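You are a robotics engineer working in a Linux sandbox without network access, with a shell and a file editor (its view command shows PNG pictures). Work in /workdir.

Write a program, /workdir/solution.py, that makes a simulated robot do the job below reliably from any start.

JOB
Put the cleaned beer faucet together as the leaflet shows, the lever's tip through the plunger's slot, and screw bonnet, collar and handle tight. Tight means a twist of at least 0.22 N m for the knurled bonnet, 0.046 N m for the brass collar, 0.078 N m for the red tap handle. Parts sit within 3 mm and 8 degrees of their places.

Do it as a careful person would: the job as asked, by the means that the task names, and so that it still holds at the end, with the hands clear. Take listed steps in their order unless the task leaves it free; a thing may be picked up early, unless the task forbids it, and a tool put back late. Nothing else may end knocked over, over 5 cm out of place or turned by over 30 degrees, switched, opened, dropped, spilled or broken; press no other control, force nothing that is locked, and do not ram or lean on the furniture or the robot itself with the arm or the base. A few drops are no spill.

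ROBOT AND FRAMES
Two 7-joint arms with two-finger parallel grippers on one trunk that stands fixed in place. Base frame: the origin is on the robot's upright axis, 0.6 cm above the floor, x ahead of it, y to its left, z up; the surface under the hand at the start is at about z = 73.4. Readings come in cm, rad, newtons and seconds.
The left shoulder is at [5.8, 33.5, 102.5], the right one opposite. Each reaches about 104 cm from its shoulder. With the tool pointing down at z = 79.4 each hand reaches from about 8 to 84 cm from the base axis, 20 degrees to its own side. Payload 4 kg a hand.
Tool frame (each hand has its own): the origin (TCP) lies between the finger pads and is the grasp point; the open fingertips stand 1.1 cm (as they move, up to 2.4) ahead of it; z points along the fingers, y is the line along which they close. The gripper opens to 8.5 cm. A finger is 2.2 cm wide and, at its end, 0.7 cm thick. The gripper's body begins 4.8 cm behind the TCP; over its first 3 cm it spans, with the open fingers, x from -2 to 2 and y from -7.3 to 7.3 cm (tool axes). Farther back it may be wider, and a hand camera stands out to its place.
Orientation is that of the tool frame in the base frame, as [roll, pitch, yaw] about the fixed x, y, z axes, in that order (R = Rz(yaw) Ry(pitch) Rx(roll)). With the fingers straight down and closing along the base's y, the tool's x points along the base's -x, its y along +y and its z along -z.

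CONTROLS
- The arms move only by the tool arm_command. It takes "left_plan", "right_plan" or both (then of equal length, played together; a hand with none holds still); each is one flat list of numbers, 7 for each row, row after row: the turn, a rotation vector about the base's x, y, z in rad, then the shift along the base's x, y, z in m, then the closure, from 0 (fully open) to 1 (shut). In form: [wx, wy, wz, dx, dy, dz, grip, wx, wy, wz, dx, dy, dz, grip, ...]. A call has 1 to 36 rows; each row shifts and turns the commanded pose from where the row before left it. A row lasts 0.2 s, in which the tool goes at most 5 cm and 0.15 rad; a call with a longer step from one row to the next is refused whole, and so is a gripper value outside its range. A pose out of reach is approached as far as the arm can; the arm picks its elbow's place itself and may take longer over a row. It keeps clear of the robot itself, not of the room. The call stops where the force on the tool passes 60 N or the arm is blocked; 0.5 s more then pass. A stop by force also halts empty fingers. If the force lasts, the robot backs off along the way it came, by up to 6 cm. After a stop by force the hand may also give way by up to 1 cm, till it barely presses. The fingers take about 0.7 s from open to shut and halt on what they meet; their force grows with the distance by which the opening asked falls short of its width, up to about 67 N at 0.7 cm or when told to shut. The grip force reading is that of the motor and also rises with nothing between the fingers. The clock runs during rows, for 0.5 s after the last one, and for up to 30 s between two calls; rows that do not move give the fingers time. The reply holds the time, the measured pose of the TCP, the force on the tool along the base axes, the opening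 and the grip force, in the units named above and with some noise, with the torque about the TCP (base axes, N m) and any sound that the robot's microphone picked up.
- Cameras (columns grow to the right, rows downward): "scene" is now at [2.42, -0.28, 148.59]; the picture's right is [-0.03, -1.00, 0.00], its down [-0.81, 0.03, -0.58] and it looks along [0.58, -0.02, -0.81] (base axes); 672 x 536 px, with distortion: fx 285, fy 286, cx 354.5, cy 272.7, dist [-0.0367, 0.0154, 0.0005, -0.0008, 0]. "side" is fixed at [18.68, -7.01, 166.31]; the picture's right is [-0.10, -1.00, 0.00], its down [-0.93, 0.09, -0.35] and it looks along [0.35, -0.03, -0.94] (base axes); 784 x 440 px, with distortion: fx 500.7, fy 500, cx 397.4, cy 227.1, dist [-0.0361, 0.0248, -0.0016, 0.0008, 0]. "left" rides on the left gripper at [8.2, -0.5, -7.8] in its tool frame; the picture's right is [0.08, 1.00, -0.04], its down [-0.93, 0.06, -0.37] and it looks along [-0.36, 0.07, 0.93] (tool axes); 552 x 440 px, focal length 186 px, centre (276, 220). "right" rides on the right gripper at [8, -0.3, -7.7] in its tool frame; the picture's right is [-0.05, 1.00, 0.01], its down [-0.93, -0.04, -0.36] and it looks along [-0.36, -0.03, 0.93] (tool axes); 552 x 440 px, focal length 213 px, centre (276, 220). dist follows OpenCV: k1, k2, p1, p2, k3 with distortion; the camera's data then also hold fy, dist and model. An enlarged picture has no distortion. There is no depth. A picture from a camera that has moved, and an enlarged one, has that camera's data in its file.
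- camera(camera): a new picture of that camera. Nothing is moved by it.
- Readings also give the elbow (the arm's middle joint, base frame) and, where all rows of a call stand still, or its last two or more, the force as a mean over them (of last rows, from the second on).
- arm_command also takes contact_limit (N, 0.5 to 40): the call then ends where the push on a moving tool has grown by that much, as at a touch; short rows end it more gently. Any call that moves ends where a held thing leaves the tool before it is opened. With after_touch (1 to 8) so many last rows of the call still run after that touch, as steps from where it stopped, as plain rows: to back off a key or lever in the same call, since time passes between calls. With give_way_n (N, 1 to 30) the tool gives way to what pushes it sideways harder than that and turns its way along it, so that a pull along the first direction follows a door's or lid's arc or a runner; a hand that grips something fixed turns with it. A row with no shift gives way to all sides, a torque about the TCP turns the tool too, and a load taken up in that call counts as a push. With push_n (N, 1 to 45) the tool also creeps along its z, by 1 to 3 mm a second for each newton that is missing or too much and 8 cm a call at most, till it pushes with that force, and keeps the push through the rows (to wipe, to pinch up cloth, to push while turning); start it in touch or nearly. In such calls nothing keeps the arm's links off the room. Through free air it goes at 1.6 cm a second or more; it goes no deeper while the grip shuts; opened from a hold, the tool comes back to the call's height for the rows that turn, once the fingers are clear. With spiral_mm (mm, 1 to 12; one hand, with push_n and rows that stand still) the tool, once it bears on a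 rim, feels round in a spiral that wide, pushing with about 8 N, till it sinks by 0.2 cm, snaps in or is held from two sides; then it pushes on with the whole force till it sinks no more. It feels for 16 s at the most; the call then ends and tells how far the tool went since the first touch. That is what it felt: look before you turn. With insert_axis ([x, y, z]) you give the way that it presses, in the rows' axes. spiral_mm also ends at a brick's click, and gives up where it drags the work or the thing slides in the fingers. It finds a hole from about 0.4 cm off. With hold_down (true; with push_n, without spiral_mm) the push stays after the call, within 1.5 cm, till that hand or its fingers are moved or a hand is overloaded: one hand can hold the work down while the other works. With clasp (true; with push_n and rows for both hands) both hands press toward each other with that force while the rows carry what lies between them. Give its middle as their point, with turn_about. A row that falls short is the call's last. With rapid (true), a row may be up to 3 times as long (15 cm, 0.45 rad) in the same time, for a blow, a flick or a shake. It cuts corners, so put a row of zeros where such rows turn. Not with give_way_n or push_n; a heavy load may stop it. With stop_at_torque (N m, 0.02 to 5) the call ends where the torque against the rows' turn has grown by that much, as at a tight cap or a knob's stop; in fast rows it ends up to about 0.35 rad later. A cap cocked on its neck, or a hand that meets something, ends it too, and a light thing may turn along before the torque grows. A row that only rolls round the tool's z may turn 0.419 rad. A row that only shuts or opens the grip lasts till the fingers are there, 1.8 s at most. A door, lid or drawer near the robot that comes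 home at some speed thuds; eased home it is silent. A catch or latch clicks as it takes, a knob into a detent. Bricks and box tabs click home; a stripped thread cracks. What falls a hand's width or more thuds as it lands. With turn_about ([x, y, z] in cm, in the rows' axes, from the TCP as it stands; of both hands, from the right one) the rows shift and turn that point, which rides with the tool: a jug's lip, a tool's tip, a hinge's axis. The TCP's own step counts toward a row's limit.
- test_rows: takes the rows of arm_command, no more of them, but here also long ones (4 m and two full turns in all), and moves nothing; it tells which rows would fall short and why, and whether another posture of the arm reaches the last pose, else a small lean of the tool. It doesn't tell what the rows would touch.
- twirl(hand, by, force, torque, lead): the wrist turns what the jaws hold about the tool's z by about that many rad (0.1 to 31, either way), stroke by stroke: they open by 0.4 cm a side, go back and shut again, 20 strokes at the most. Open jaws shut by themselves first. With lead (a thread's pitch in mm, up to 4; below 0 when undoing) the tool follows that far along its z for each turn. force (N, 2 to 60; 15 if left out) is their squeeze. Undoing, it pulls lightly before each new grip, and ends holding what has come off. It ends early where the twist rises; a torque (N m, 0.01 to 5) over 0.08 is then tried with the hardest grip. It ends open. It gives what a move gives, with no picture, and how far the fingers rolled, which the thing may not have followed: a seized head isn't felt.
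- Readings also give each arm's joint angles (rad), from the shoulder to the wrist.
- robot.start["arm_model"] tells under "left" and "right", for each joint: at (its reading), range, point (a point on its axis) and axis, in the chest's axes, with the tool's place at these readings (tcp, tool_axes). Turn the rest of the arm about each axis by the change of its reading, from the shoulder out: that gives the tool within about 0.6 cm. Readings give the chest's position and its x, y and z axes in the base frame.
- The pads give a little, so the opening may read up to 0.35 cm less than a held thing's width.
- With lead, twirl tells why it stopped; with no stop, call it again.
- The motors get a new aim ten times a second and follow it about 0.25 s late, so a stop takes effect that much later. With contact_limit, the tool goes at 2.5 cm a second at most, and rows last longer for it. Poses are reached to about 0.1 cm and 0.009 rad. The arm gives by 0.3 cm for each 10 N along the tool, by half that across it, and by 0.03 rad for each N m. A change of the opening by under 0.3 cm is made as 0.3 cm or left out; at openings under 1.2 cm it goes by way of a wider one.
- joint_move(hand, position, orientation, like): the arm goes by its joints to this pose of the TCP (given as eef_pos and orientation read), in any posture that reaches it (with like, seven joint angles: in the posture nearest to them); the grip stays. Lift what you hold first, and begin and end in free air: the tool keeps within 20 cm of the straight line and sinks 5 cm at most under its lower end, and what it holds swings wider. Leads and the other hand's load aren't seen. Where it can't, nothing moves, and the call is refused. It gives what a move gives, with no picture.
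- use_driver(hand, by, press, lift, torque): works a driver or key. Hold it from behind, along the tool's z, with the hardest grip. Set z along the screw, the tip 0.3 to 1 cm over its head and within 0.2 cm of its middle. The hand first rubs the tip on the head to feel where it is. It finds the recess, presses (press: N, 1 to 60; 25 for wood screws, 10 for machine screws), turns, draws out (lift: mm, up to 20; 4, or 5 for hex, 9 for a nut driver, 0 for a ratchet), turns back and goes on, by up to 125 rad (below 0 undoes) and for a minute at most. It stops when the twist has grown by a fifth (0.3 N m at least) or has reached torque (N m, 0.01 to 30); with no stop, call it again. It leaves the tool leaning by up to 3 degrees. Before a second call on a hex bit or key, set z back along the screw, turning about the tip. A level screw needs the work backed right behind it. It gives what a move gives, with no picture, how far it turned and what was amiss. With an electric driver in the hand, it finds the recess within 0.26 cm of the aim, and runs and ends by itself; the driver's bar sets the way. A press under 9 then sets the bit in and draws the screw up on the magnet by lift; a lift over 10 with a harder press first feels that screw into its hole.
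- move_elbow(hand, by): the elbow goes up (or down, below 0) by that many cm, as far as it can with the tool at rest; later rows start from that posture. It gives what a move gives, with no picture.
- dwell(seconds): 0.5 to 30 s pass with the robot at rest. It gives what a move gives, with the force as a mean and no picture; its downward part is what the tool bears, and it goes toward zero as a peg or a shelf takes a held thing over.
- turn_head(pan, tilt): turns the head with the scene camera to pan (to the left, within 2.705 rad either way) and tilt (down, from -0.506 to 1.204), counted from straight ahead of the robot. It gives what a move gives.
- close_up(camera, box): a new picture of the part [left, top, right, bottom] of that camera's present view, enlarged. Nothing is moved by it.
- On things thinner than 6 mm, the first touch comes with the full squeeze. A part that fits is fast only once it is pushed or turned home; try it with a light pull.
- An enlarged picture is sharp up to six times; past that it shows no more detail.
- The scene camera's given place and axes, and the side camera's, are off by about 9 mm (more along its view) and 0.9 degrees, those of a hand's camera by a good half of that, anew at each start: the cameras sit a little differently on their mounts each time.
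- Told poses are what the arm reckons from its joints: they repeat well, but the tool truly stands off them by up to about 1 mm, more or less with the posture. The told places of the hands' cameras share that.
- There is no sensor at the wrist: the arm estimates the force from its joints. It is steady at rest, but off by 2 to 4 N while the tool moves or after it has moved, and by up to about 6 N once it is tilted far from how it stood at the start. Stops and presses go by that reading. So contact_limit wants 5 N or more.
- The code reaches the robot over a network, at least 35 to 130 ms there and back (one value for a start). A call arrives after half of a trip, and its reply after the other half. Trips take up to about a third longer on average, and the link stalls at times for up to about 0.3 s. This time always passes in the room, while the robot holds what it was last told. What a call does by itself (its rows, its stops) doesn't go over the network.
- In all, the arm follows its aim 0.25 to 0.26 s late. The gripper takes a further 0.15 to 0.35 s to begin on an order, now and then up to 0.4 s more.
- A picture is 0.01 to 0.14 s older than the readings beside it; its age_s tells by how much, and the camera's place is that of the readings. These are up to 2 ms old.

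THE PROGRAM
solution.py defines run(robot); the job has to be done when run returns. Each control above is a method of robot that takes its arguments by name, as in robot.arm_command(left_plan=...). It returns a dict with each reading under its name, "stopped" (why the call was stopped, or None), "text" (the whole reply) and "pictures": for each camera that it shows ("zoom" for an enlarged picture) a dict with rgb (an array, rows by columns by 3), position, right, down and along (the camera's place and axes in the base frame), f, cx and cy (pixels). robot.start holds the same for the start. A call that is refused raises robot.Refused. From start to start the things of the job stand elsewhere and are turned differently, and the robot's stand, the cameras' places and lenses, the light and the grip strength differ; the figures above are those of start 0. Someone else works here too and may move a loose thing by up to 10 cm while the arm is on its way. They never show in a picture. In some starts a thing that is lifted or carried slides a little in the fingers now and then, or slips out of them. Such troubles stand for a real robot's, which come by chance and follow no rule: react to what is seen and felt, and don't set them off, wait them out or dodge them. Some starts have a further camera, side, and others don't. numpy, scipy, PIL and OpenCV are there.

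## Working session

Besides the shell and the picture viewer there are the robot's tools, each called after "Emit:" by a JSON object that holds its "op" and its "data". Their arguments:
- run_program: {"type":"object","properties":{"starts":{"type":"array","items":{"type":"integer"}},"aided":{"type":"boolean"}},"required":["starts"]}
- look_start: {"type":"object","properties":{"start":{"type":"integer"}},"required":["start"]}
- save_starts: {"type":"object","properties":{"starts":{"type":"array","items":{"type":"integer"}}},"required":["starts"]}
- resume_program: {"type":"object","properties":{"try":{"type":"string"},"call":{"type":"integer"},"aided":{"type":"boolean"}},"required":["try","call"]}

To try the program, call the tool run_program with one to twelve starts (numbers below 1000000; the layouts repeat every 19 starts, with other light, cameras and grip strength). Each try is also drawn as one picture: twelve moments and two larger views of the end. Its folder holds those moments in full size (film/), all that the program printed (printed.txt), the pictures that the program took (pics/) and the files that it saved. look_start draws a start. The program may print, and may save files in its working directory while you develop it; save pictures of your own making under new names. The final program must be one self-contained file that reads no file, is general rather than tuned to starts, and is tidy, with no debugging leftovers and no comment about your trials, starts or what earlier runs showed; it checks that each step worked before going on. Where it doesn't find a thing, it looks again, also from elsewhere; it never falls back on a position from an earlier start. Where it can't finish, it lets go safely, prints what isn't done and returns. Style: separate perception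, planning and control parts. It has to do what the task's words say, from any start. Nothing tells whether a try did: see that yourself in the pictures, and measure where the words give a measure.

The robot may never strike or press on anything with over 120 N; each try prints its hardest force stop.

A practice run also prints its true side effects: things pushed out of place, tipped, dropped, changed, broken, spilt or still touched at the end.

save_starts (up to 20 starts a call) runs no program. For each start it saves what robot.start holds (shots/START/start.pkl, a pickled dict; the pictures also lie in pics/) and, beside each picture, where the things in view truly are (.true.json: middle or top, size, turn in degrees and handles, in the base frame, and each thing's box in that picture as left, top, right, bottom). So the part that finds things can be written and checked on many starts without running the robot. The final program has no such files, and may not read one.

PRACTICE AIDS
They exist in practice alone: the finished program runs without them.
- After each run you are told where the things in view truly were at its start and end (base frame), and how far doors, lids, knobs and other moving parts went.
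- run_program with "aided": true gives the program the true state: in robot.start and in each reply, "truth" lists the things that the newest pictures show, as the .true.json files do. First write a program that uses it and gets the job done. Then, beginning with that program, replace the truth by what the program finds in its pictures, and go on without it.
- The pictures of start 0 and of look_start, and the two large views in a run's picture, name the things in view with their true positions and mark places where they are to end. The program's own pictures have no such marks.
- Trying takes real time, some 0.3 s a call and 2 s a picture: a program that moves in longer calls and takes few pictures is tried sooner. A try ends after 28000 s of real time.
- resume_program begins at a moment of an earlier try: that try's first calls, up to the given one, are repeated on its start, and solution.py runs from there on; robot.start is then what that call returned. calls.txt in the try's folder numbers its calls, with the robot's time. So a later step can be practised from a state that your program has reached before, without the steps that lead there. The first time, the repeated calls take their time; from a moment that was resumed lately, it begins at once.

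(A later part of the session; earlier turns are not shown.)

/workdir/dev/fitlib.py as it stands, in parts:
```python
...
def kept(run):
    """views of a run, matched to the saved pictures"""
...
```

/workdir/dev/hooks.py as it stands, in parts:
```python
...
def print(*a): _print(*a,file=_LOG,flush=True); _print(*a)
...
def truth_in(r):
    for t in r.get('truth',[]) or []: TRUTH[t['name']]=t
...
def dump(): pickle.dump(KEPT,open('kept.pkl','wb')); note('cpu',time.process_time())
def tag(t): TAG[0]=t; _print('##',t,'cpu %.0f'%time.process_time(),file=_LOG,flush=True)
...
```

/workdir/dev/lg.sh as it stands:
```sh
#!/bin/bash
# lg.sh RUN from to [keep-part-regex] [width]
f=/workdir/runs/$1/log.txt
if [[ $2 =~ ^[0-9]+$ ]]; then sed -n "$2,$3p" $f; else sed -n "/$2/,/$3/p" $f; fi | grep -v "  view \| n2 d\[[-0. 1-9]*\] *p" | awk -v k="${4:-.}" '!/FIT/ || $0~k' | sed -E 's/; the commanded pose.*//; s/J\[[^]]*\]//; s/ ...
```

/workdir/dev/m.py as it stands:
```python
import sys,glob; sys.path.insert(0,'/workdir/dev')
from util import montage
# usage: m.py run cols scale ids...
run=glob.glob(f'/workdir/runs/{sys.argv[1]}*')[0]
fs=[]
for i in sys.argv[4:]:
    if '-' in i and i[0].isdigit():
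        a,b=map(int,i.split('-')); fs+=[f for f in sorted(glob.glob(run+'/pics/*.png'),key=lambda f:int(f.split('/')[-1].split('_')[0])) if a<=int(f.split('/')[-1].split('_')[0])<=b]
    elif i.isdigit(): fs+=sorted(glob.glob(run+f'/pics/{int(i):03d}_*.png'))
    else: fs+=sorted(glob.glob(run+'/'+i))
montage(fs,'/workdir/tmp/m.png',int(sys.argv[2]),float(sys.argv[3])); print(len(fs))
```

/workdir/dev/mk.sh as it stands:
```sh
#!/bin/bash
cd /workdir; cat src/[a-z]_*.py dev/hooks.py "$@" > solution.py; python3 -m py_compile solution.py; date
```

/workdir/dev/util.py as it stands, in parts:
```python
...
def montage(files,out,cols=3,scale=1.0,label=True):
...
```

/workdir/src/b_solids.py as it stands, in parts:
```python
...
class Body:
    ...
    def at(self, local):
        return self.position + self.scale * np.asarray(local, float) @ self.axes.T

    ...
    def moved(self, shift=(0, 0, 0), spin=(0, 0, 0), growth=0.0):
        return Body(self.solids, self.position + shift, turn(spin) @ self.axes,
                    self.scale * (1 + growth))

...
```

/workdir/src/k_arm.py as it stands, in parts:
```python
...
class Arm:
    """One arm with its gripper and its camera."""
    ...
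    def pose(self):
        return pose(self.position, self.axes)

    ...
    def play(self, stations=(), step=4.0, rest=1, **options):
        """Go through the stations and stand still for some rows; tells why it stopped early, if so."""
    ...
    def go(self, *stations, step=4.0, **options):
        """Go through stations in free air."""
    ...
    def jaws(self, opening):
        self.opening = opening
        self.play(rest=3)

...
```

```bash
cd /workdir && dev/lg.sh 023_start0 "## drop valve" "## drop black" "NONE" | grep "plan \|roll\|TRUE\|Setback\|left the\| at \|along\|g[1-9][0-9]\.. *$" | grep -v "n[0-9]* d\[[-0-9]*\.[0-9].* g[1-9][0-9]" | cut -c1-150
```

```text
 [87.7] r n4 d[0. 0. -10.24] cl12 p[45.76 -25.76 77.51] lean[-0.41 0.28] yaw-3.30 f[0.1 0.8 -0.4] w1.87 g56.2 
Setback with the plunger: test release.
 TRUE plunger ([52.6, -38.8, 74.2], -123.0, 96, [72.9, 75.5])
 plan plunger seats 0.78 right [-0.06 0.03 0. -2.09] proper_holds 1.88
 roll -88.0 0.55
 plan plunger lying_room 5.76 right [0. 0. 0. -2.14] makeshift_holds 1.18
 roll 0.0 0.54
 [145.2] r n3 d[0. 0. 0.] p[52.48 -39.16 75.85] lean[-0.00 0.00] yaw-2.14 f[0.2 -1.1 -1.] w1.16 g50.9 
 TRUE plunger ([52.6, -38.8, 74.2], -122.0, 100, [72.8, 75.5])
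 [147.8] r n10 d[0. 0. 4.2] cl20 p[52.42 -39.18 80.05] lean[-0.00 0.00] yaw-2.14 f[2.2 -2.7 -2.6] w1.16 g51.0 
Setback with the plunger: it can't be put on as it is held.
 [155.4] r n4 d[0. 0. -10.29] cl15 p[48.9 -27.27 77.08] lean[-0.00 0.55] yaw-1.59 f[-1.1 -3. 0.] w1.16 g51.0 
 plan plunger lying_room 3.77 right [0. 0. 0. -3.12] makeshift_holds 6.36
 plan plunger seats 2.36 right [-0.21 0.12 0. -2.09] proper_holds 1.88
 roll 0.0 0.88
 [181.7] r n3 d[0. 0. 0.] p[40.56 -27.62 75.95] lean[-0.22 0.12] yaw-2.09 f[1.4 -2. -1.] w1.84 g58.1 
 TRUE plunger ([41.6, -25.5, 74.2], -119.0, 161, [72.7, 75.6])
 [184.3] r n10 d[0. 0. 4.2] cl20 p[40.54 -27.57 80.15] lean[-0.22 0.12] yaw-2.09 f[0.4 -1.6 -2.7] w1.84 g57.8 
 [187.7] r n3 d[4. 0.05 -4.72] p[57.21 -22.53 82.64] lean[-0.17 -0.00] yaw-1.55 f[0.1 -0.3 -0.3] w1.84 g57.8 
 roll 2.0 0.78
 TRUE plunger ([57.1, -20.0, 81.0], -89.0, 162, [79.8, 82.2])
 at [0.03 0.04 0.01]
 at [0.03 0.04 0.01]
 along plunger -1.62
 TRUE plunger ([57.1, -14.4, 81.0], -89.0, 169, [79.9, 82.1])
 plan lever seats 0.11 right [0. 0. 0. -1.20] proper_holds 0.88
 [211.2] r n3 d[0. 0. 0.] p[54.01 7.09 80.56] lean[-0.00 0.00] yaw-1.20 f[0.6 -0.6 0.4] w0.88 g52.0 
 TRUE lever ([53.9, 7.2, 77.5], -69.0, 0, [74.3, 80.7])
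 [213.8] r n10 d[0. 0. 4.2] cl20 p[54.03 7.14 84.76] lean[-0.00 0.00] yaw-1.20 f[0.9 -0.2 -1.5] w0.88 g51.9 
 [222.6] r n4 d[0. 0. -10.66] cl12 p[47.51 -27.66 79.86] lean[0.39 -0.30] yaw-2.39 f[1.5 -2.7 0.5] w0.88 g51.2 
Setback with the lever: test release.
 TRUE lever ([47.0, -28.9, 74.0], 149.0, 94, [72.9, 75.2])
 plan lever seats 3.56 right [0.62 -0.30 0. -5.16] proper_holds 0.88
 [279.9] r n3 d[0. 0. 0.] p[46.11 -31.49 75.93] lean[0.64 -0.24] yaw-5.07 f[2.1 -1.9 2.4] w0.88 g52.5 
 TRUE lever ([46.9, -28.9, 74.0], 149.0, 94, [72.9, 75.2])
 [282.5] r n10 d[0. 0. 4.2] cl20 p[46.14 -31.51 80.11] lean[0.63 -0.25] yaw-5.08 f[2.8 -2.5 -3.2] w0.88 g52.9 
Setback with the lever: stopped in row 25 (right hand): the held thing left the tool
 along lever None
 TRUE lever ([48.9, -19.4, 74.0], 8.0, 94, [73.0, 75.0])
 along lever None
 TRUE lever ([48.9, -19.4, 74.0], 8.0, 94, [73.0, 75.0])
 TRUE lever ([48.9, -19.4, 74.0], 8.0, 94, [73.0, 75.0])
 plan lever seats 3.64 right [0.68 0.08 0. -1.44] proper_holds 0.88
 [338.7] r n3 d[0. 0. 0.] p[49.26 -22.24 75.89] lean[0.68 0.09] yaw-1.44 f[1.7 -1.6 6.9] w0.88 g45.6 
 TRUE lever ([48.8, -19.4, 74.0], 7.0, 94, [73.0, 75.0])
 [341.3] r n10 d[0. 0. 4.2] cl20 p[49.26 -22.22 80.01] lean[0.68 0.09] yaw-1.44 f[0.2 -2.2 -1.] w0.88 g45.0 
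 [348.9] r n3 d[4. 0.03 -0.01] p[57.12 -14.99 91.2] lean[0.96 0.00] yaw-4.70 f[2. -3.2 1.1] w0.88 g44.9 
 TRUE lever ([56.9, -12.8, 88.6], 177.0, 0, [85.4, 91.8])
 at [-0.05 -0.06 0.67]
 at [-0.38 0.04 0.63]
 at [-0.41 -0.05 0.68]
 at [-0.43 -0.12 0.71]
 at [-0.5 -0.01 0.80]
 at [-0.52 0.15 0.89]
 at [-0.42 0.14 0.67]
 at [-0.26 0.15 0.66]
 at [-0.21 0.07 0.77]
 [399.6] r n36 d[-0.57 1.27 0.2] p[56.02 -15.02 87.59] lean[0.44 -0.75] yaw-3.99 f[3.4 -1.3 -1.] w0.41 g0.1 stopped in row 15 (right hand): the held t
Setback with the lever: it has left the fingers.
 along lever -0.30
 TRUE lever ([57.1, -12.7, 84.5], 151.0, 8, [81.2, 87.7])
 plan black  seats 0.94 right [0. 0. 0. -1.20] proper_holds 1.88
 [423.8] r n3 d[0. 0. 0.] p[48.88 5.21 77.11] lean[-0.00 0.00] yaw-1.20 f[2.2 -0.7 0.7] w1.84 g32.2 
 TRUE black  ([48.8, 5.1, 75.4], -57.0, 0, [75.1, 75.6])
 [426.4] r n10 d[0. 0. 4.2] cl20 p[48.96 5.24 81.28] lean[-0.00 0.00] yaw-1.20 f[1.5 0.5 -1.7] w1.84 g32.0 
```

```bash
cd /workdir && dev/lg.sh 023_start0 "## drop black" "## drop blue" "NONE" | awk '/## pick/{on=1} /## recover/{on=0} on' | grep -v "w2.[89][0-9]* g0\.[0-9] *$" | cut -c1-175 | head -48
```

```text
## pick black  cpu 146
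 plan black  seats 0.70 right [0. 0. 0. -2.09] proper_holds 1.88
 [489.6] r n9 d[0. 0. -0.8] cl6 p[48.13 -26.84 75.69] lean[0.00 0.00] yaw-2.10 f[0.4 -0.1 4.] w2.92 g0.1 stopped in row 6 (right hand): CONTACT
 [492.2] r n3 d[0. 0. 0.] p[48.13 -26.82 75.82] lean[0.00 0.] yaw-2.09 f[-1.4 -0.5 1.9] w1.84 g30.9 
 TRUE black  ([48.1, -26.7, 73.6], 155.0, 0, [73.3, 73.8])
 [494.7] r n10 d[0. 0. 4.2] cl20 p[48.06 -26.87 80.05] lean[0.00 0.] yaw-2.09 f[0.3 -0.8 0.2] w1.84 g31.6 
## insert black  cpu 147
 [497.1] r n8 d[5.08 13.96 11.69] p[53.23 -12.89 91.72] lean[0.00 -0.00] yaw-1.56 f[0.9 -1.3 0.1] w1.84 g31.1 
 TRUE black  ([57.2, -12.8, 89.4], -174.0, 0, [89.2, 89.7])
 [501.0] r n2 d[0.37 0.08 -1.85] cl12 p[57.57 -12.81 90.14] lean[0.00 0.00] yaw-1.56 f[-1.8 0. 6.2] w1.84 g31.5 
 [501.9] r n2 d[0.01 0.03 -0.32] cl12 p[57.64 -12.77 90.12] lean[0.00 -0.00] yaw-1.56 f[-1.9 -1.4 10.8] w1.84 g31.4 
Setback with the black : the right hand fell short of its goal.
## pick black  cpu 172
 plan black  seats 0.63 right [0. 0. 0. -2.88] proper_holds 1.88
 [557.7] r n9 d[0. 0. -0.8] cl6 p[48.52 -27.02 75.72] lean[-0.00 0.00] yaw-2.87 f[2.3 -0.3 2.1] w2.86 g0.0 stopped in row 4 (right hand): CONTACT
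 [560.2] r n3 d[0. 0. 0.] p[48.51 -27.04 75.81] lean[-0.00 0.00] yaw-2.87 f[2.3 -0.7 -0.3] w1.8 g31.8 
 TRUE black  ([48.5, -26.9, 73.6], -147.0, 0, [73.3, 73.8])
 [562.8] r n10 d[0. 0. 4.2] cl20 p[48.47 -27.03 80.01] lean[-0.00 0.00] yaw-2.87 f[1.3 -0.2 -0.6] w1.8 g32.0 
## insert black  cpu 172
 [565.4] r n14 d[4.61 14.02 11.62] p[51.81 -16.79 91.49] lean[-0.00 0.00] yaw-1.91 f[1.2 -3.2 -1.] w1.36 g0.1 heard: thud | stopped in row 11 (right hand): the held thing
Setback with the black : stopped in row 11 (right hand): the held thing left the tool
## pick black  cpu 198
 plan black  seats 1.21 left [0. 0. 0. 0.52] proper_holds 1.88
 [618.5] l n9 d[0. 0. -0.8] cl6 p[51. -19.18 75.69] lean[-0.00 -0.] yaw0.52 f[0.4 -1.4 -0.3] w2.92 g0.0 stopped in row 8 (left hand): CONTACT
 [621.1] l n3 d[0. 0. 0.] p[50.9 -19.12 75.82] lean[-0.00 -0.] yaw0.52 f[-0. -2.8 -0.3] w1.84 g32.3 
 TRUE black  ([51.2, -18.9, 73.6], -104.0, 0, [73.4, 73.9])
 [623.2] l n10 d[0. 0. 4.2] cl20 p[50.86 -19.12 79.96] lean[-0.00 -0.] yaw0.52 f[-0.9 -2.1 -1.7] w1.36 g0.1 stopped in row 9 (left hand): the held thing left the tool
Setback with the black : stopped in row 9 (left hand): the held thing left the tool
## pick black  cpu 223
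 plan black  seats 1.55 left [0. 0. 0. 0.52] proper_holds 1.88
 [675.1] l n9 d[0. 0. -0.8] cl6 p[50.54 -18.84 75.71] lean[-0.00 0.00] yaw0.52 f[-0.5 -0.7 1.3] w2.89 g0.8 stopped in row 9 (left hand): CONTACT
 [677.6] l n3 d[0. 0. 0.] p[50.54 -18.84 75.8] lean[-0.00 0.00] yaw0.52 f[-1.2 -1.4 -0.6] w1.8 g31.8 
 TRUE black  ([50.9, -18.7, 73.6], -96.0, 0, [73.3, 73.8])
 [680.2] l n10 d[0. 0. 4.2] cl20 p[50.56 -18.88 80.03] lean[-0.00 0.00] yaw0.52 f[0.8 -0.9 0.4] w1.8 g32.1 
## insert black  cpu 225
 [682.8] l n10 d[7.25 9.84 11.59] p[57.89 -9. 91.64] lean[0.00 -0.] yaw-0.25 f[-1.7 -1.3 1.5] w1.8 g32.2 
 TRUE black  ([57.2, -13.0, 89.4], -141.0, 0, [89.1, 89.6])
 [686.5] l n2 d[-0.04 0.12 -1.83] cl12 p[56.8 -12.79 90.12] lean[-0.00 -0.00] yaw-0.24 f[-0.1 -0.1 5.1] w1.8 g31.9 
 [687.4] l n2 d[-0.04 0.04 -0.34] cl12 p[56.84 -12.79 90.11] lean[0.00 -0.] yaw-0.24 f[0.5 -0.2 10.5] w1.8 g32.0 
Setback with the black : the left hand fell short of its goal.
## pick black  cpu 226
 plan black  seats 0.78 right [0.00 -0.00 0. -0.49] proper_holds 1.88
 [729.1] r n9 d[0. 0. -0.8] cl6 p[48.18 -26.55 75.7] lean[0.00 -0.00] yaw-0.49 f[0.3 -0.4 1.4] w2.86 g0.0 stopped in row 4 (right hand): CONTACT
 [732.1] r n3 d[0. 0. 0.] p[48.16 -26.56 75.83] lean[0. -0.00] yaw-0.49 f[1.2 -0.1 1.] w1.87 g32.8 
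 TRUE black  ([48.2, -26.5, 73.6], -35.0, 0, [73.3, 73.8])
 [734.7] r n10 d[0. 0. 4.2] cl20 p[48.2 -26.57 80.] lean[0.00 -0.00] yaw-0.49 f[1.2 -0.6 -2.] w1.87 g32.9 
## insert black  cpu 226
 [737.7] r n12 d[4.91 13.65 11.62] p[53.1 -12.86 91.58] lean[0. -0.00] yaw-1.54 f[1.2 -0.8 -0.4] w1.87 g32.5 
```

```bash
cd /workdir && grep -n " 48[6-9]\.[0-9] s" runs/023_start0/calls.txt; dev/lg.sh 023_start0 "## drop blue" "Stopped" "NONE" | awk '/## pick/{on=1} /## recover/{on=0} on' | grep -v "w2.[89][0-9]* g0\.[0-9] *$" | grep -v "^##\|Setback" | cut -c1-125 | head -22; grep -n "cl6\|contact_limit': 6" runs/023_start0/log.txt | sed -n '10p' | cut -c1-40
```

```text
222:222 487.8 s arm_command
223:223 489.6 s arm_command
 plan blue  seats 0.90 right [0. 0. 0. -2.09] proper_holds 1.88
 [968.2] r n9 d[0. 0. -0.8] cl6 p[48.18 -26.81 75.71] lean[-0.00 -0.] yaw-2.09 f[-0.5 -1.8 1.3] w2.86 g0.0 stopped in row 4 (
 [970.9] r n3 d[0. 0. 0.] p[48.25 -26.79 76.06] lean[-0.00 -0.00] yaw-2.09 f[1. -1. 2.6] w1.36 g0.1 
 TRUE blue  ([48.8, -27.1, 73.5], -58.0, 0, [73.3, 73.6])
 plan blue  seats 0.76 right [0. 0. 0. -2.88] proper_holds 1.88
 [1017.2] r n9 d[0. 0. -0.8] cl6 p[48.91 -27.25 75.72] lean[0.00 -0.00] yaw-2.87 f[0.9 -1.1 1.1] w2.86 g0.1 stopped in row 4 
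 [1019.9] r n3 d[0. 0. 0.] p[48.96 -27.23 76.04] lean[-0. -0.00] yaw-2.87 f[2.5 -1. 2.7] w1.36 g0.0 
 TRUE blue  ([49.0, -27.7, 73.5], -60.0, 0, [73.3, 73.6])
 plan blue  seats 0.79 right [0. 0. 0. -0.52] proper_holds 1.88
 [1066.4] r n9 d[0. 0. -0.8] cl6 p[49.08 -27.81 75.68] lean[0.00 -0.00] yaw-0.52 f[1. -0.5 1.5] w2.86 g0.1 stopped in row 6 (
 [1069.3] r n3 d[0. 0. 0.] p[49.07 -27.77 76.04] lean[0.00 -0.00] yaw-0.52 f[0.5 -0.3 1.2] w1.36 g0.1 stopped in row 1 (right
 TRUE blue  ([49.4, -27.2, 73.5], -58.0, 0, [73.3, 73.6])
 plan blue  seats 0.85 right [0. 0. 0. -3.66] proper_holds 1.88
 [1144.9] r n9 d[0. 0. -0.8] cl6 p[49.47 -27.27 75.71] lean[0.00 -0.00] yaw-3.66 f[1.2 -1.2 1.9] w2.86 g0.0 stopped in row 6 
 [1147.6] r n3 d[0. 0. 0.] p[49.43 -27.26 75.83] lean[0.00 -0.00] yaw-3.66 f[0.6 -1. 0.4] w1.87 g31.9 
 TRUE blue  ([49.4, -27.2, 73.5], -58.0, 0, [73.3, 73.6])
 [1150.2] r n10 d[0. 0. 4.2] cl20 p[49.37 -27.28 80.04] lean[0.00 -0.00] yaw-3.66 f[1.9 -1. -1.7] w1.87 g31.3 
 [1154.8] r n20 d[3.67 14.28 11.64] p[53.11 -13.01 91.61] lean[-0.00 -0.00] yaw-1.56 f[2.5 -1.6 0.1] w1.87 g30.8 
 TRUE blue  ([57.1, -12.9, 89.3], 63.0, 0, [89.1, 89.4])
 [1157.3] r n2 d[0.04 -0.04 -1.78] cl12 p[57.15 -13. 91.52] lean[-0.00 0.00] yaw-1.56 f[1. -0.2 0.7] w1.22 g0.0 heard: thud |
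 plan blue  seats 1.08 right [0. 0. 0. -4.45] proper_holds 1.88
 [1209.8] r n9 d[0. 0. -0.8] cl6 p[47.91 -6.88 75.73] lean[-0. 0.00] yaw-4.44 f[0.8 -1.3 1.8] w2.86 g0.1 stopped in row 6 (ri
1251:  [1144.9] r n9 d[ 0.   0.  -0.8] {
```

```bash
cd /workdir && grep -n " 96[5-8]\.[0-9] s" runs/023_start0/calls.txt; cat > dev/e16.py <<'E'
def run(robot):
    try:
        arm=Arm(robot,'right'); home=arm.pose; arm.opening=2.88
        for push,sq in ((3,0.15),(3,0.15),(6,0.15),(3,0.3),(6,0.3),(3,0.5),(6,0.5),(10,0.5)):
            tag('try %s %s'%(push,sq))
            arm.play(rest=3,push_n=push); arm.aim=arm.pose
            arm.opening=1.88-sq; arm.play(rest=5,push_n=push); z=arm.position[2]; arm.aim=pose(arm.position,home.axes)
            why=arm.play([arm.aim.moved(0.4*Z)],step=0.2); w=[arm.width]; n=0
            while not why and n<6:
                why=arm.play([arm.aim.moved(2*Y),arm.aim],step=1.0,rest=10); n+=1; w.append(arm.width)
            arm.look(arm.pose.at(2.2*Z),2); t=TRUTH.get(NAME)
            print(push,sq,'z',z,'n',n,w,why and why[-60:-40],t and (t['centre'],t['tilt']))
            if why: break
            arm.go(pose([*home.position[:2],z+.1],home.axes)); arm.jaws(2.88)
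    except Exception: print(traceback.format_exc()[-700:])
    finally: dump()
NAME='blue friction washer'
E
python3 - <<'E'
s=open('/workdir/dev/hooks.py').read()
if 'close_up' not in s:
    s+='''
_look=Arm.look
def look(self,point,span):
    cu=self.robot.close_up
    class R:
        def close_up(_,**k): r=cu(**k); truth_in(r); return r
    robot,self.robot=self.robot,R()
    try: return _look(self,point,span)
    finally: self.robot=robot
Arm.look=look
'''
open('/workdir/dev/hooks.py','w').write(s)
E
dev/mk.sh dev/e16.py
```

```text
468:468 965.0 s arm_command
469:469 966.0 s arm_command
470:470 966.9 s arm_command
471:471 968.2 s arm_command
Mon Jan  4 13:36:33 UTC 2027
```

Emit:
{"op": "resume_program", "data": {"try": "023_start0", "call": 470, "aided": true}}

```text
start 0: the program ran to its end; ended at 987 s after 10 calls; force stops 0; side effects: none; picture: runs/024_start0/film.png
truly, at the start (base frame, cm): valve plunger middle [59.7, -33.6, 75.8], turned -103.0 degrees; ball lever middle [54.0, 7.2, 77.5], turned -69.0 degrees; black ball washer middle [48.8, 5.1, 75.4], turned -57.0 degrees; blue friction washer middle [46.8, 10.1, 75.3], turned -65.0 degrees; knurled bonnet middle [46.1, 14.1, 75.3], turned -115.0 degrees; brass collar middle [50.4, 13.4, 74.6], turned 43.0 degrees; red tap handle middle [49.7, 18.8, 78.2], turned 97.0 degrees; plunger rest middle [59.9, -32.7, 74.5], turned -103.0 degrees; drying board middle [49.4, 11.2, 74.7], turned -69.0 degrees; faucet leaflet middle [82.7, -1.8, 87.2], turned -78.0 degrees
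truly, at the end (base frame, cm): valve plunger middle [57.1, -14.4, 81.0], turned -89.0 degrees; ball lever middle [57.1, -12.9, 83.8], turned 89.0 degrees; black ball washer middle [57.1, -12.9, 83.7], turned 154.0 degrees; blue friction washer middle [48.1, -26.8, 73.5], turned -54.0 degrees; knurled bonnet middle [46.1, 14.1, 75.3], turned -115.0 degrees; brass collar middle [50.4, 13.4, 74.6], turned 43.0 degrees; red tap handle middle [49.7, 18.8, 78.2], turned 97.0 degrees; plunger rest middle [59.9, -32.7, 74.5], turned -103.0 degrees; white spacer middle [48.6, -56.9, 75.2], turned -56.0 degrees; drying board middle [49.4, 11.2, 74.7], turned -69.0 degrees; scrap tray middle [58.8, -63.7, 74.7], turned -56.0 degrees; white spacer middle [48.2, -67.5, 75.2], turned -89.0 degrees; faucet leaflet middle [82.7, -1.8, 87.2], turned -78.0 degrees
3 0.15 z 75.74 n 5 [1.87, 1.87, 1.87, 1.87, 1.87, 1.63] ng left the tool; th ([48.1, -26.8, 73.5], 0)
```

```bash
cd /workdir && for r in runs/021_start* runs/023_start0; do awk '/^## /{on=($0~/insert/); nm=$3} on&&/held was/{gsub(/[][]/," "); a=$6} on&&/held same/{gsub(/[][]/," "); printf "%s %.2f>%.2f(%s,%s) ", substr(nm,1,5),a,$6,substr($12,1,5),substr($13,1,5)} END{print ""}' $r/log.txt; done; dev/lg.sh 024_start0 1 14 | cut -c1-190; python3 dev/m.py 024 1 1 pics/*zoom.png >/dev/null; cat > dev/t6.py <<'E'
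exec(open('/workdir/dev/fitlib.py').read())
V=[v for v in kept('023_start0') if v.tag.startswith('insert bl')]
V=V[2::3]
print(len(V))
montage([v.rgb for v in (V[0],V[1],V[-1])],'/workdir/tmp/m.png',3,0.7,False)
E
python3 dev/t6.py
```

```text
valve 1.44>1.43(-1.,0.003) ball 6.16>6.15(0.133,0.004) black 2.01>1.93(0.004,0.002) blue 1.87>1.86(-0.00,0.001) knurl 2.71>2.76(0.005,0.005) brass 2.57>2.59(0.14,0.005) red 6.99>6.97(0.28,0.) 
valve 1.41>1.40(-1.,0.001) ball 6.21>6.21(0.001,0.008) black 1.98>1.98(-0.00,0.004) blue 1.90>1.91(0.003,0.002) knurl 2.63>2.65(0.009,0.006) brass 2.53>2.51(0.004,0.001) red 7.39>7.40(0.008,-0.00) 
valve 1.68>1.71(-1.,0.008) ball 6.35>6.36(0.005,0.003) black 1.87>1.87(0.001,-0.00) blue 1.87>1.87(0.002,-0.00) knurl 2.71>2.75(-0.00,-0.00) brass 2.52>2.59(-0.00,-0.00) red 7.58>7.57(0.004,-0.00) 
valve 1.38>1.38(-1.,-0.01) ball 6.41>6.41(-0.00,0.003) black 1.90>1.90(0.,0.) blue 1.84>1.85(0.008,0.002) 
valve 0.53>0.53(-0.98,-0.) ball 4.93>4.93(-0.81,0.004) black 2.43>2.43(0.003,-0.00) black 2.40>2.41(0.001,-0.00) black 2.44>2.42(-0.00,-0.00) black 2.43>2.43(0.,-0.) black 2.43>2.42(0.011,0.001) black 1.95>1.95(0.008,-0.00) blue 2.42>2.43(0.002,-0.00) 
## try 3 0.15 cpu 1
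 [968.2] r n3 d[0. 0. 0.] {'push_n': 3} p[48.19 -26.82 75.7] lean[0. 0.] yaw-2.09 f[-0.3 -2.2 2.9] w2.86 g0.5 
 [970.3] r n5 d[0. 0. 0.] {'push_n': 3} p[48.18 -26.77 75.74] lean[0. 0.] yaw-2.09 f[0.1 -1.9 2.8] w1.87 g16.8 
 [971.7] r n4 d[0. 0. 0.4] p[48.16 -26.81 76.] lean[-0.00 -0.00] yaw-2.09 f[1.8 -2.6 -2.5] w1.87 g16.5 
 [975.0] r n14 d[0. 0. 0.] p[48.18 -26.79 76.01] lean[-0.00 -0.00] yaw-2.09 f[3.3 1.3 -1.2] w1.87 g16.5 
 [978.4] r n14 d[0. 0. 0.] p[48.19 -26.84 76.] lean[-0.00 -0.00] yaw-2.09 f[2.9 1.4 -0.1] w1.87 g16.7 
 [981.8] r n14 d[0. 0. 0.] p[48.2 -26.77 76.01] lean[-0.00 -0.00] yaw-2.09 f[2.6 1.4 -0.1] w1.87 g16.5 
 [985.1] r n14 d[0. 0. 0.] p[48.2 -26.82 76.] lean[-0.00 -0.00] yaw-2.09 f[0.8 -1.1 -1.7] w1.87 g16.0 
 [987.0] r n14 d[0. 0. 0.] p[48.2 -26.84 76.02] lean[0. 0.] yaw-2.09 f[1.6 0.6 0.2] w1.63 g0.1 stopped in row 8 (right hand): the held thing left the tool
3 0.15 z 75.74 n 5 [1.87, 1.87, 1.87, 1.87, 1.87, 1.63] ng left the tool; th ([48.1, -26.8, 73.5], 0)
 cpu 0.81
7
```

View /workdir/tmp/m.png

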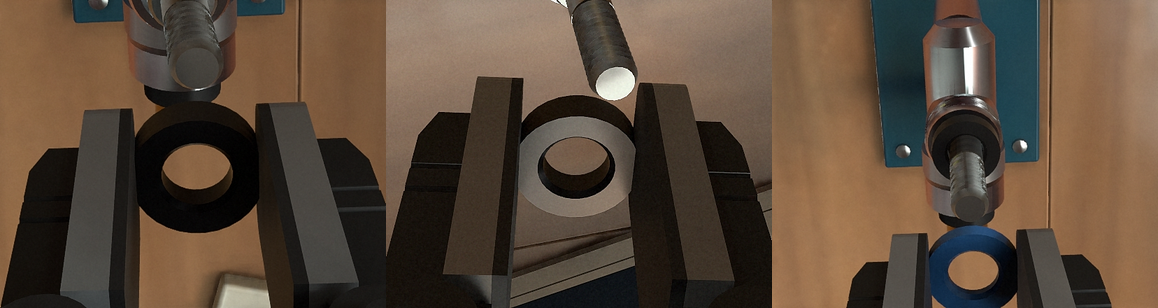

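```bash
cd /workdir && cat > dev/e16.py <<'E'
def run(robot):
    try:
        arm=Arm(robot,'right'); home=arm.pose; arm.opening=2.88
        def see():
            arm.look(arm.pose.at(2.2*Z),1.5); return TRUTH.get(NAME)
        for push,sq in ((3,0.5),(8,0.5),(8,0.15),(15,0.15),(8,1.0)):
            tag('try %s %s'%(push,sq)); t=see()
            arm.jaws(2.88); arm.go(pose([t['centre'][0]+.05,t['centre'][1]-.03,77],home.axes),pose([t['centre'][0]+.05,t['centre'][1]-.03,75.9],home.axes))
            arm.play(rest=3,push_n=push); arm.aim=arm.pose
            arm.opening=1.88-sq; arm.play(rest=5,push_n=push); z=arm.position[2]; arm.aim=pose(arm.position,home.axes)
            why=arm.play([arm.aim.moved(1.2*Z)],step=0.4); w=[]; n=0
            while not why and n<12:
                t=see(); w.append('%.2f/%d/%d'%(arm.position[2]-t['centre'][2],t['tilt'],t['yaw']))
                why=arm.play(rest=6); n+=1
            t=see()
            print(push,sq,'z',z,'n',n,*w,bool(why),t and (t['centre'],t['tilt']))
    except Exception: print(traceback.format_exc()[-700:])
    finally: dump()
NAME='blue friction washer'
E
dev/mk.sh dev/e16.py
```

```text
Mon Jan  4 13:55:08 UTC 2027
```

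Emit:
{"op": "resume_program", "data": {"try": "023_start0", "call": 470, "aided": true}}

```text
start 0: the program ran to its end; ended at 1116 s after 156 calls; force stops 0; side effects: faucet ring is still touched; picture: runs/025_start0/film.png
truly, at the start (base frame, cm): valve plunger middle [59.7, -33.6, 75.8], turned -103.0 degrees; ball lever middle [54.0, 7.2, 77.5], turned -69.0 degrees; black ball washer middle [48.8, 5.1, 75.4], turned -57.0 degrees; blue friction washer middle [46.8, 10.1, 75.3], turned -65.0 degrees; knurled bonnet middle [46.1, 14.1, 75.3], turned -115.0 degrees; brass collar middle [50.4, 13.4, 74.6], turned 43.0 degrees; red tap handle middle [49.7, 18.8, 78.2], turned 97.0 degrees; plunger rest middle [59.9, -32.7, 74.5], turned -103.0 degrees; drying board middle [49.4, 11.2, 74.7], turned -69.0 degrees; faucet leaflet middle [82.7, -1.8, 87.2], turned -78.0 degrees
truly, at the end (base frame, cm): valve plunger middle [57.1, -14.4, 81.0], turned -89.0 degrees; ball lever middle [57.1, -12.9, 83.8], turned 89.0 degrees; black ball washer middle [57.1, -12.9, 83.7], turned 154.0 degrees; blue friction washer middle [47.7, -26.5, 74.3], turned -62.0 degrees; knurled bonnet middle [46.1, 14.1, 75.3], turned -115.0 degrees; brass collar middle [50.4, 13.4, 74.6], turned 43.0 degrees; red tap handle middle [49.7, 18.8, 78.2], turned 97.0 degrees; plunger rest middle [59.9, -32.7, 74.5], turned -103.0 degrees; white spacer middle [48.6, -56.9, 75.2], turned -56.0 degrees; drying board middle [49.4, 11.2, 74.7], turned -69.0 degrees; scrap tray middle [58.8, -63.7, 74.7], turned -56.0 degrees; white spacer middle [48.2, -67.5, 75.2], turned -89.0 degrees; faucet leaflet middle [82.7, -1.8, 87.2], turned -78.0 degrees
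3 0.5 z 75.76 n 12 2.26/0/-53 2.25/0/-53 2.25/0/-53 2.25/0/-53 2.25/0/-53 2.25/0/-53 2.25/0/-53 2.25/0/-53 2.25/0/-53 2.25/0/-53 2.25/0/-53 2.25/0/-53 False ([47.9, -26.7, 74.5], 0)
8 0.5 z 75.75 n 12 2.31/0/-55 2.30/0/-55 2.30/0/-55 2.30/0/-55 2.30/0/-55 2.30/0/-55 2.30/0/-55 2.30/0/-55 2.30/0/-55 2.30/0/-55 2.30/0/-55 2.30/0/-55 False ([47.8, -26.7, 74.3], 0)
8 0.15 z 75.74 n 12 2.24/0/-58 2.23/0/-58 2.22/0/-58 2.22/0/-58 2.22/0/-58 2.22/0/-58 2.22/0/-58 2.22/0/-58 2.22/0/-58 2.22/0/-58 2.22/0/-58 2.22/0/-58 False ([47.7, -26.6, 74.7], 0)
15 0.15 z 75.76 n 12 2.25/0/-60 2.24/0/-60 2.24/0/-60 2.24/0/-60 2.24/0/-60 2.24/0/-60 2.24/0/-60 2.24/0/-60 2.24/0/-60 2.24/0/-60 2.24/0/-60 2.24/0/-60 False ([47.7, -26.5, 74.7], 0)
8 1.0 z 75.75 n 12 2.32/0/-62 2.31/0/-62 2.30/0/-62 2.30/0/-62 2.30/0/-62 2.30/0/-62 2.30/0/-62 2.30/0/-62 2.30/0/-62 2.30/0/-62 2.30/0/-62 2.30/0/-62 False ([47.7, -26.5, 74.3], 0)
```

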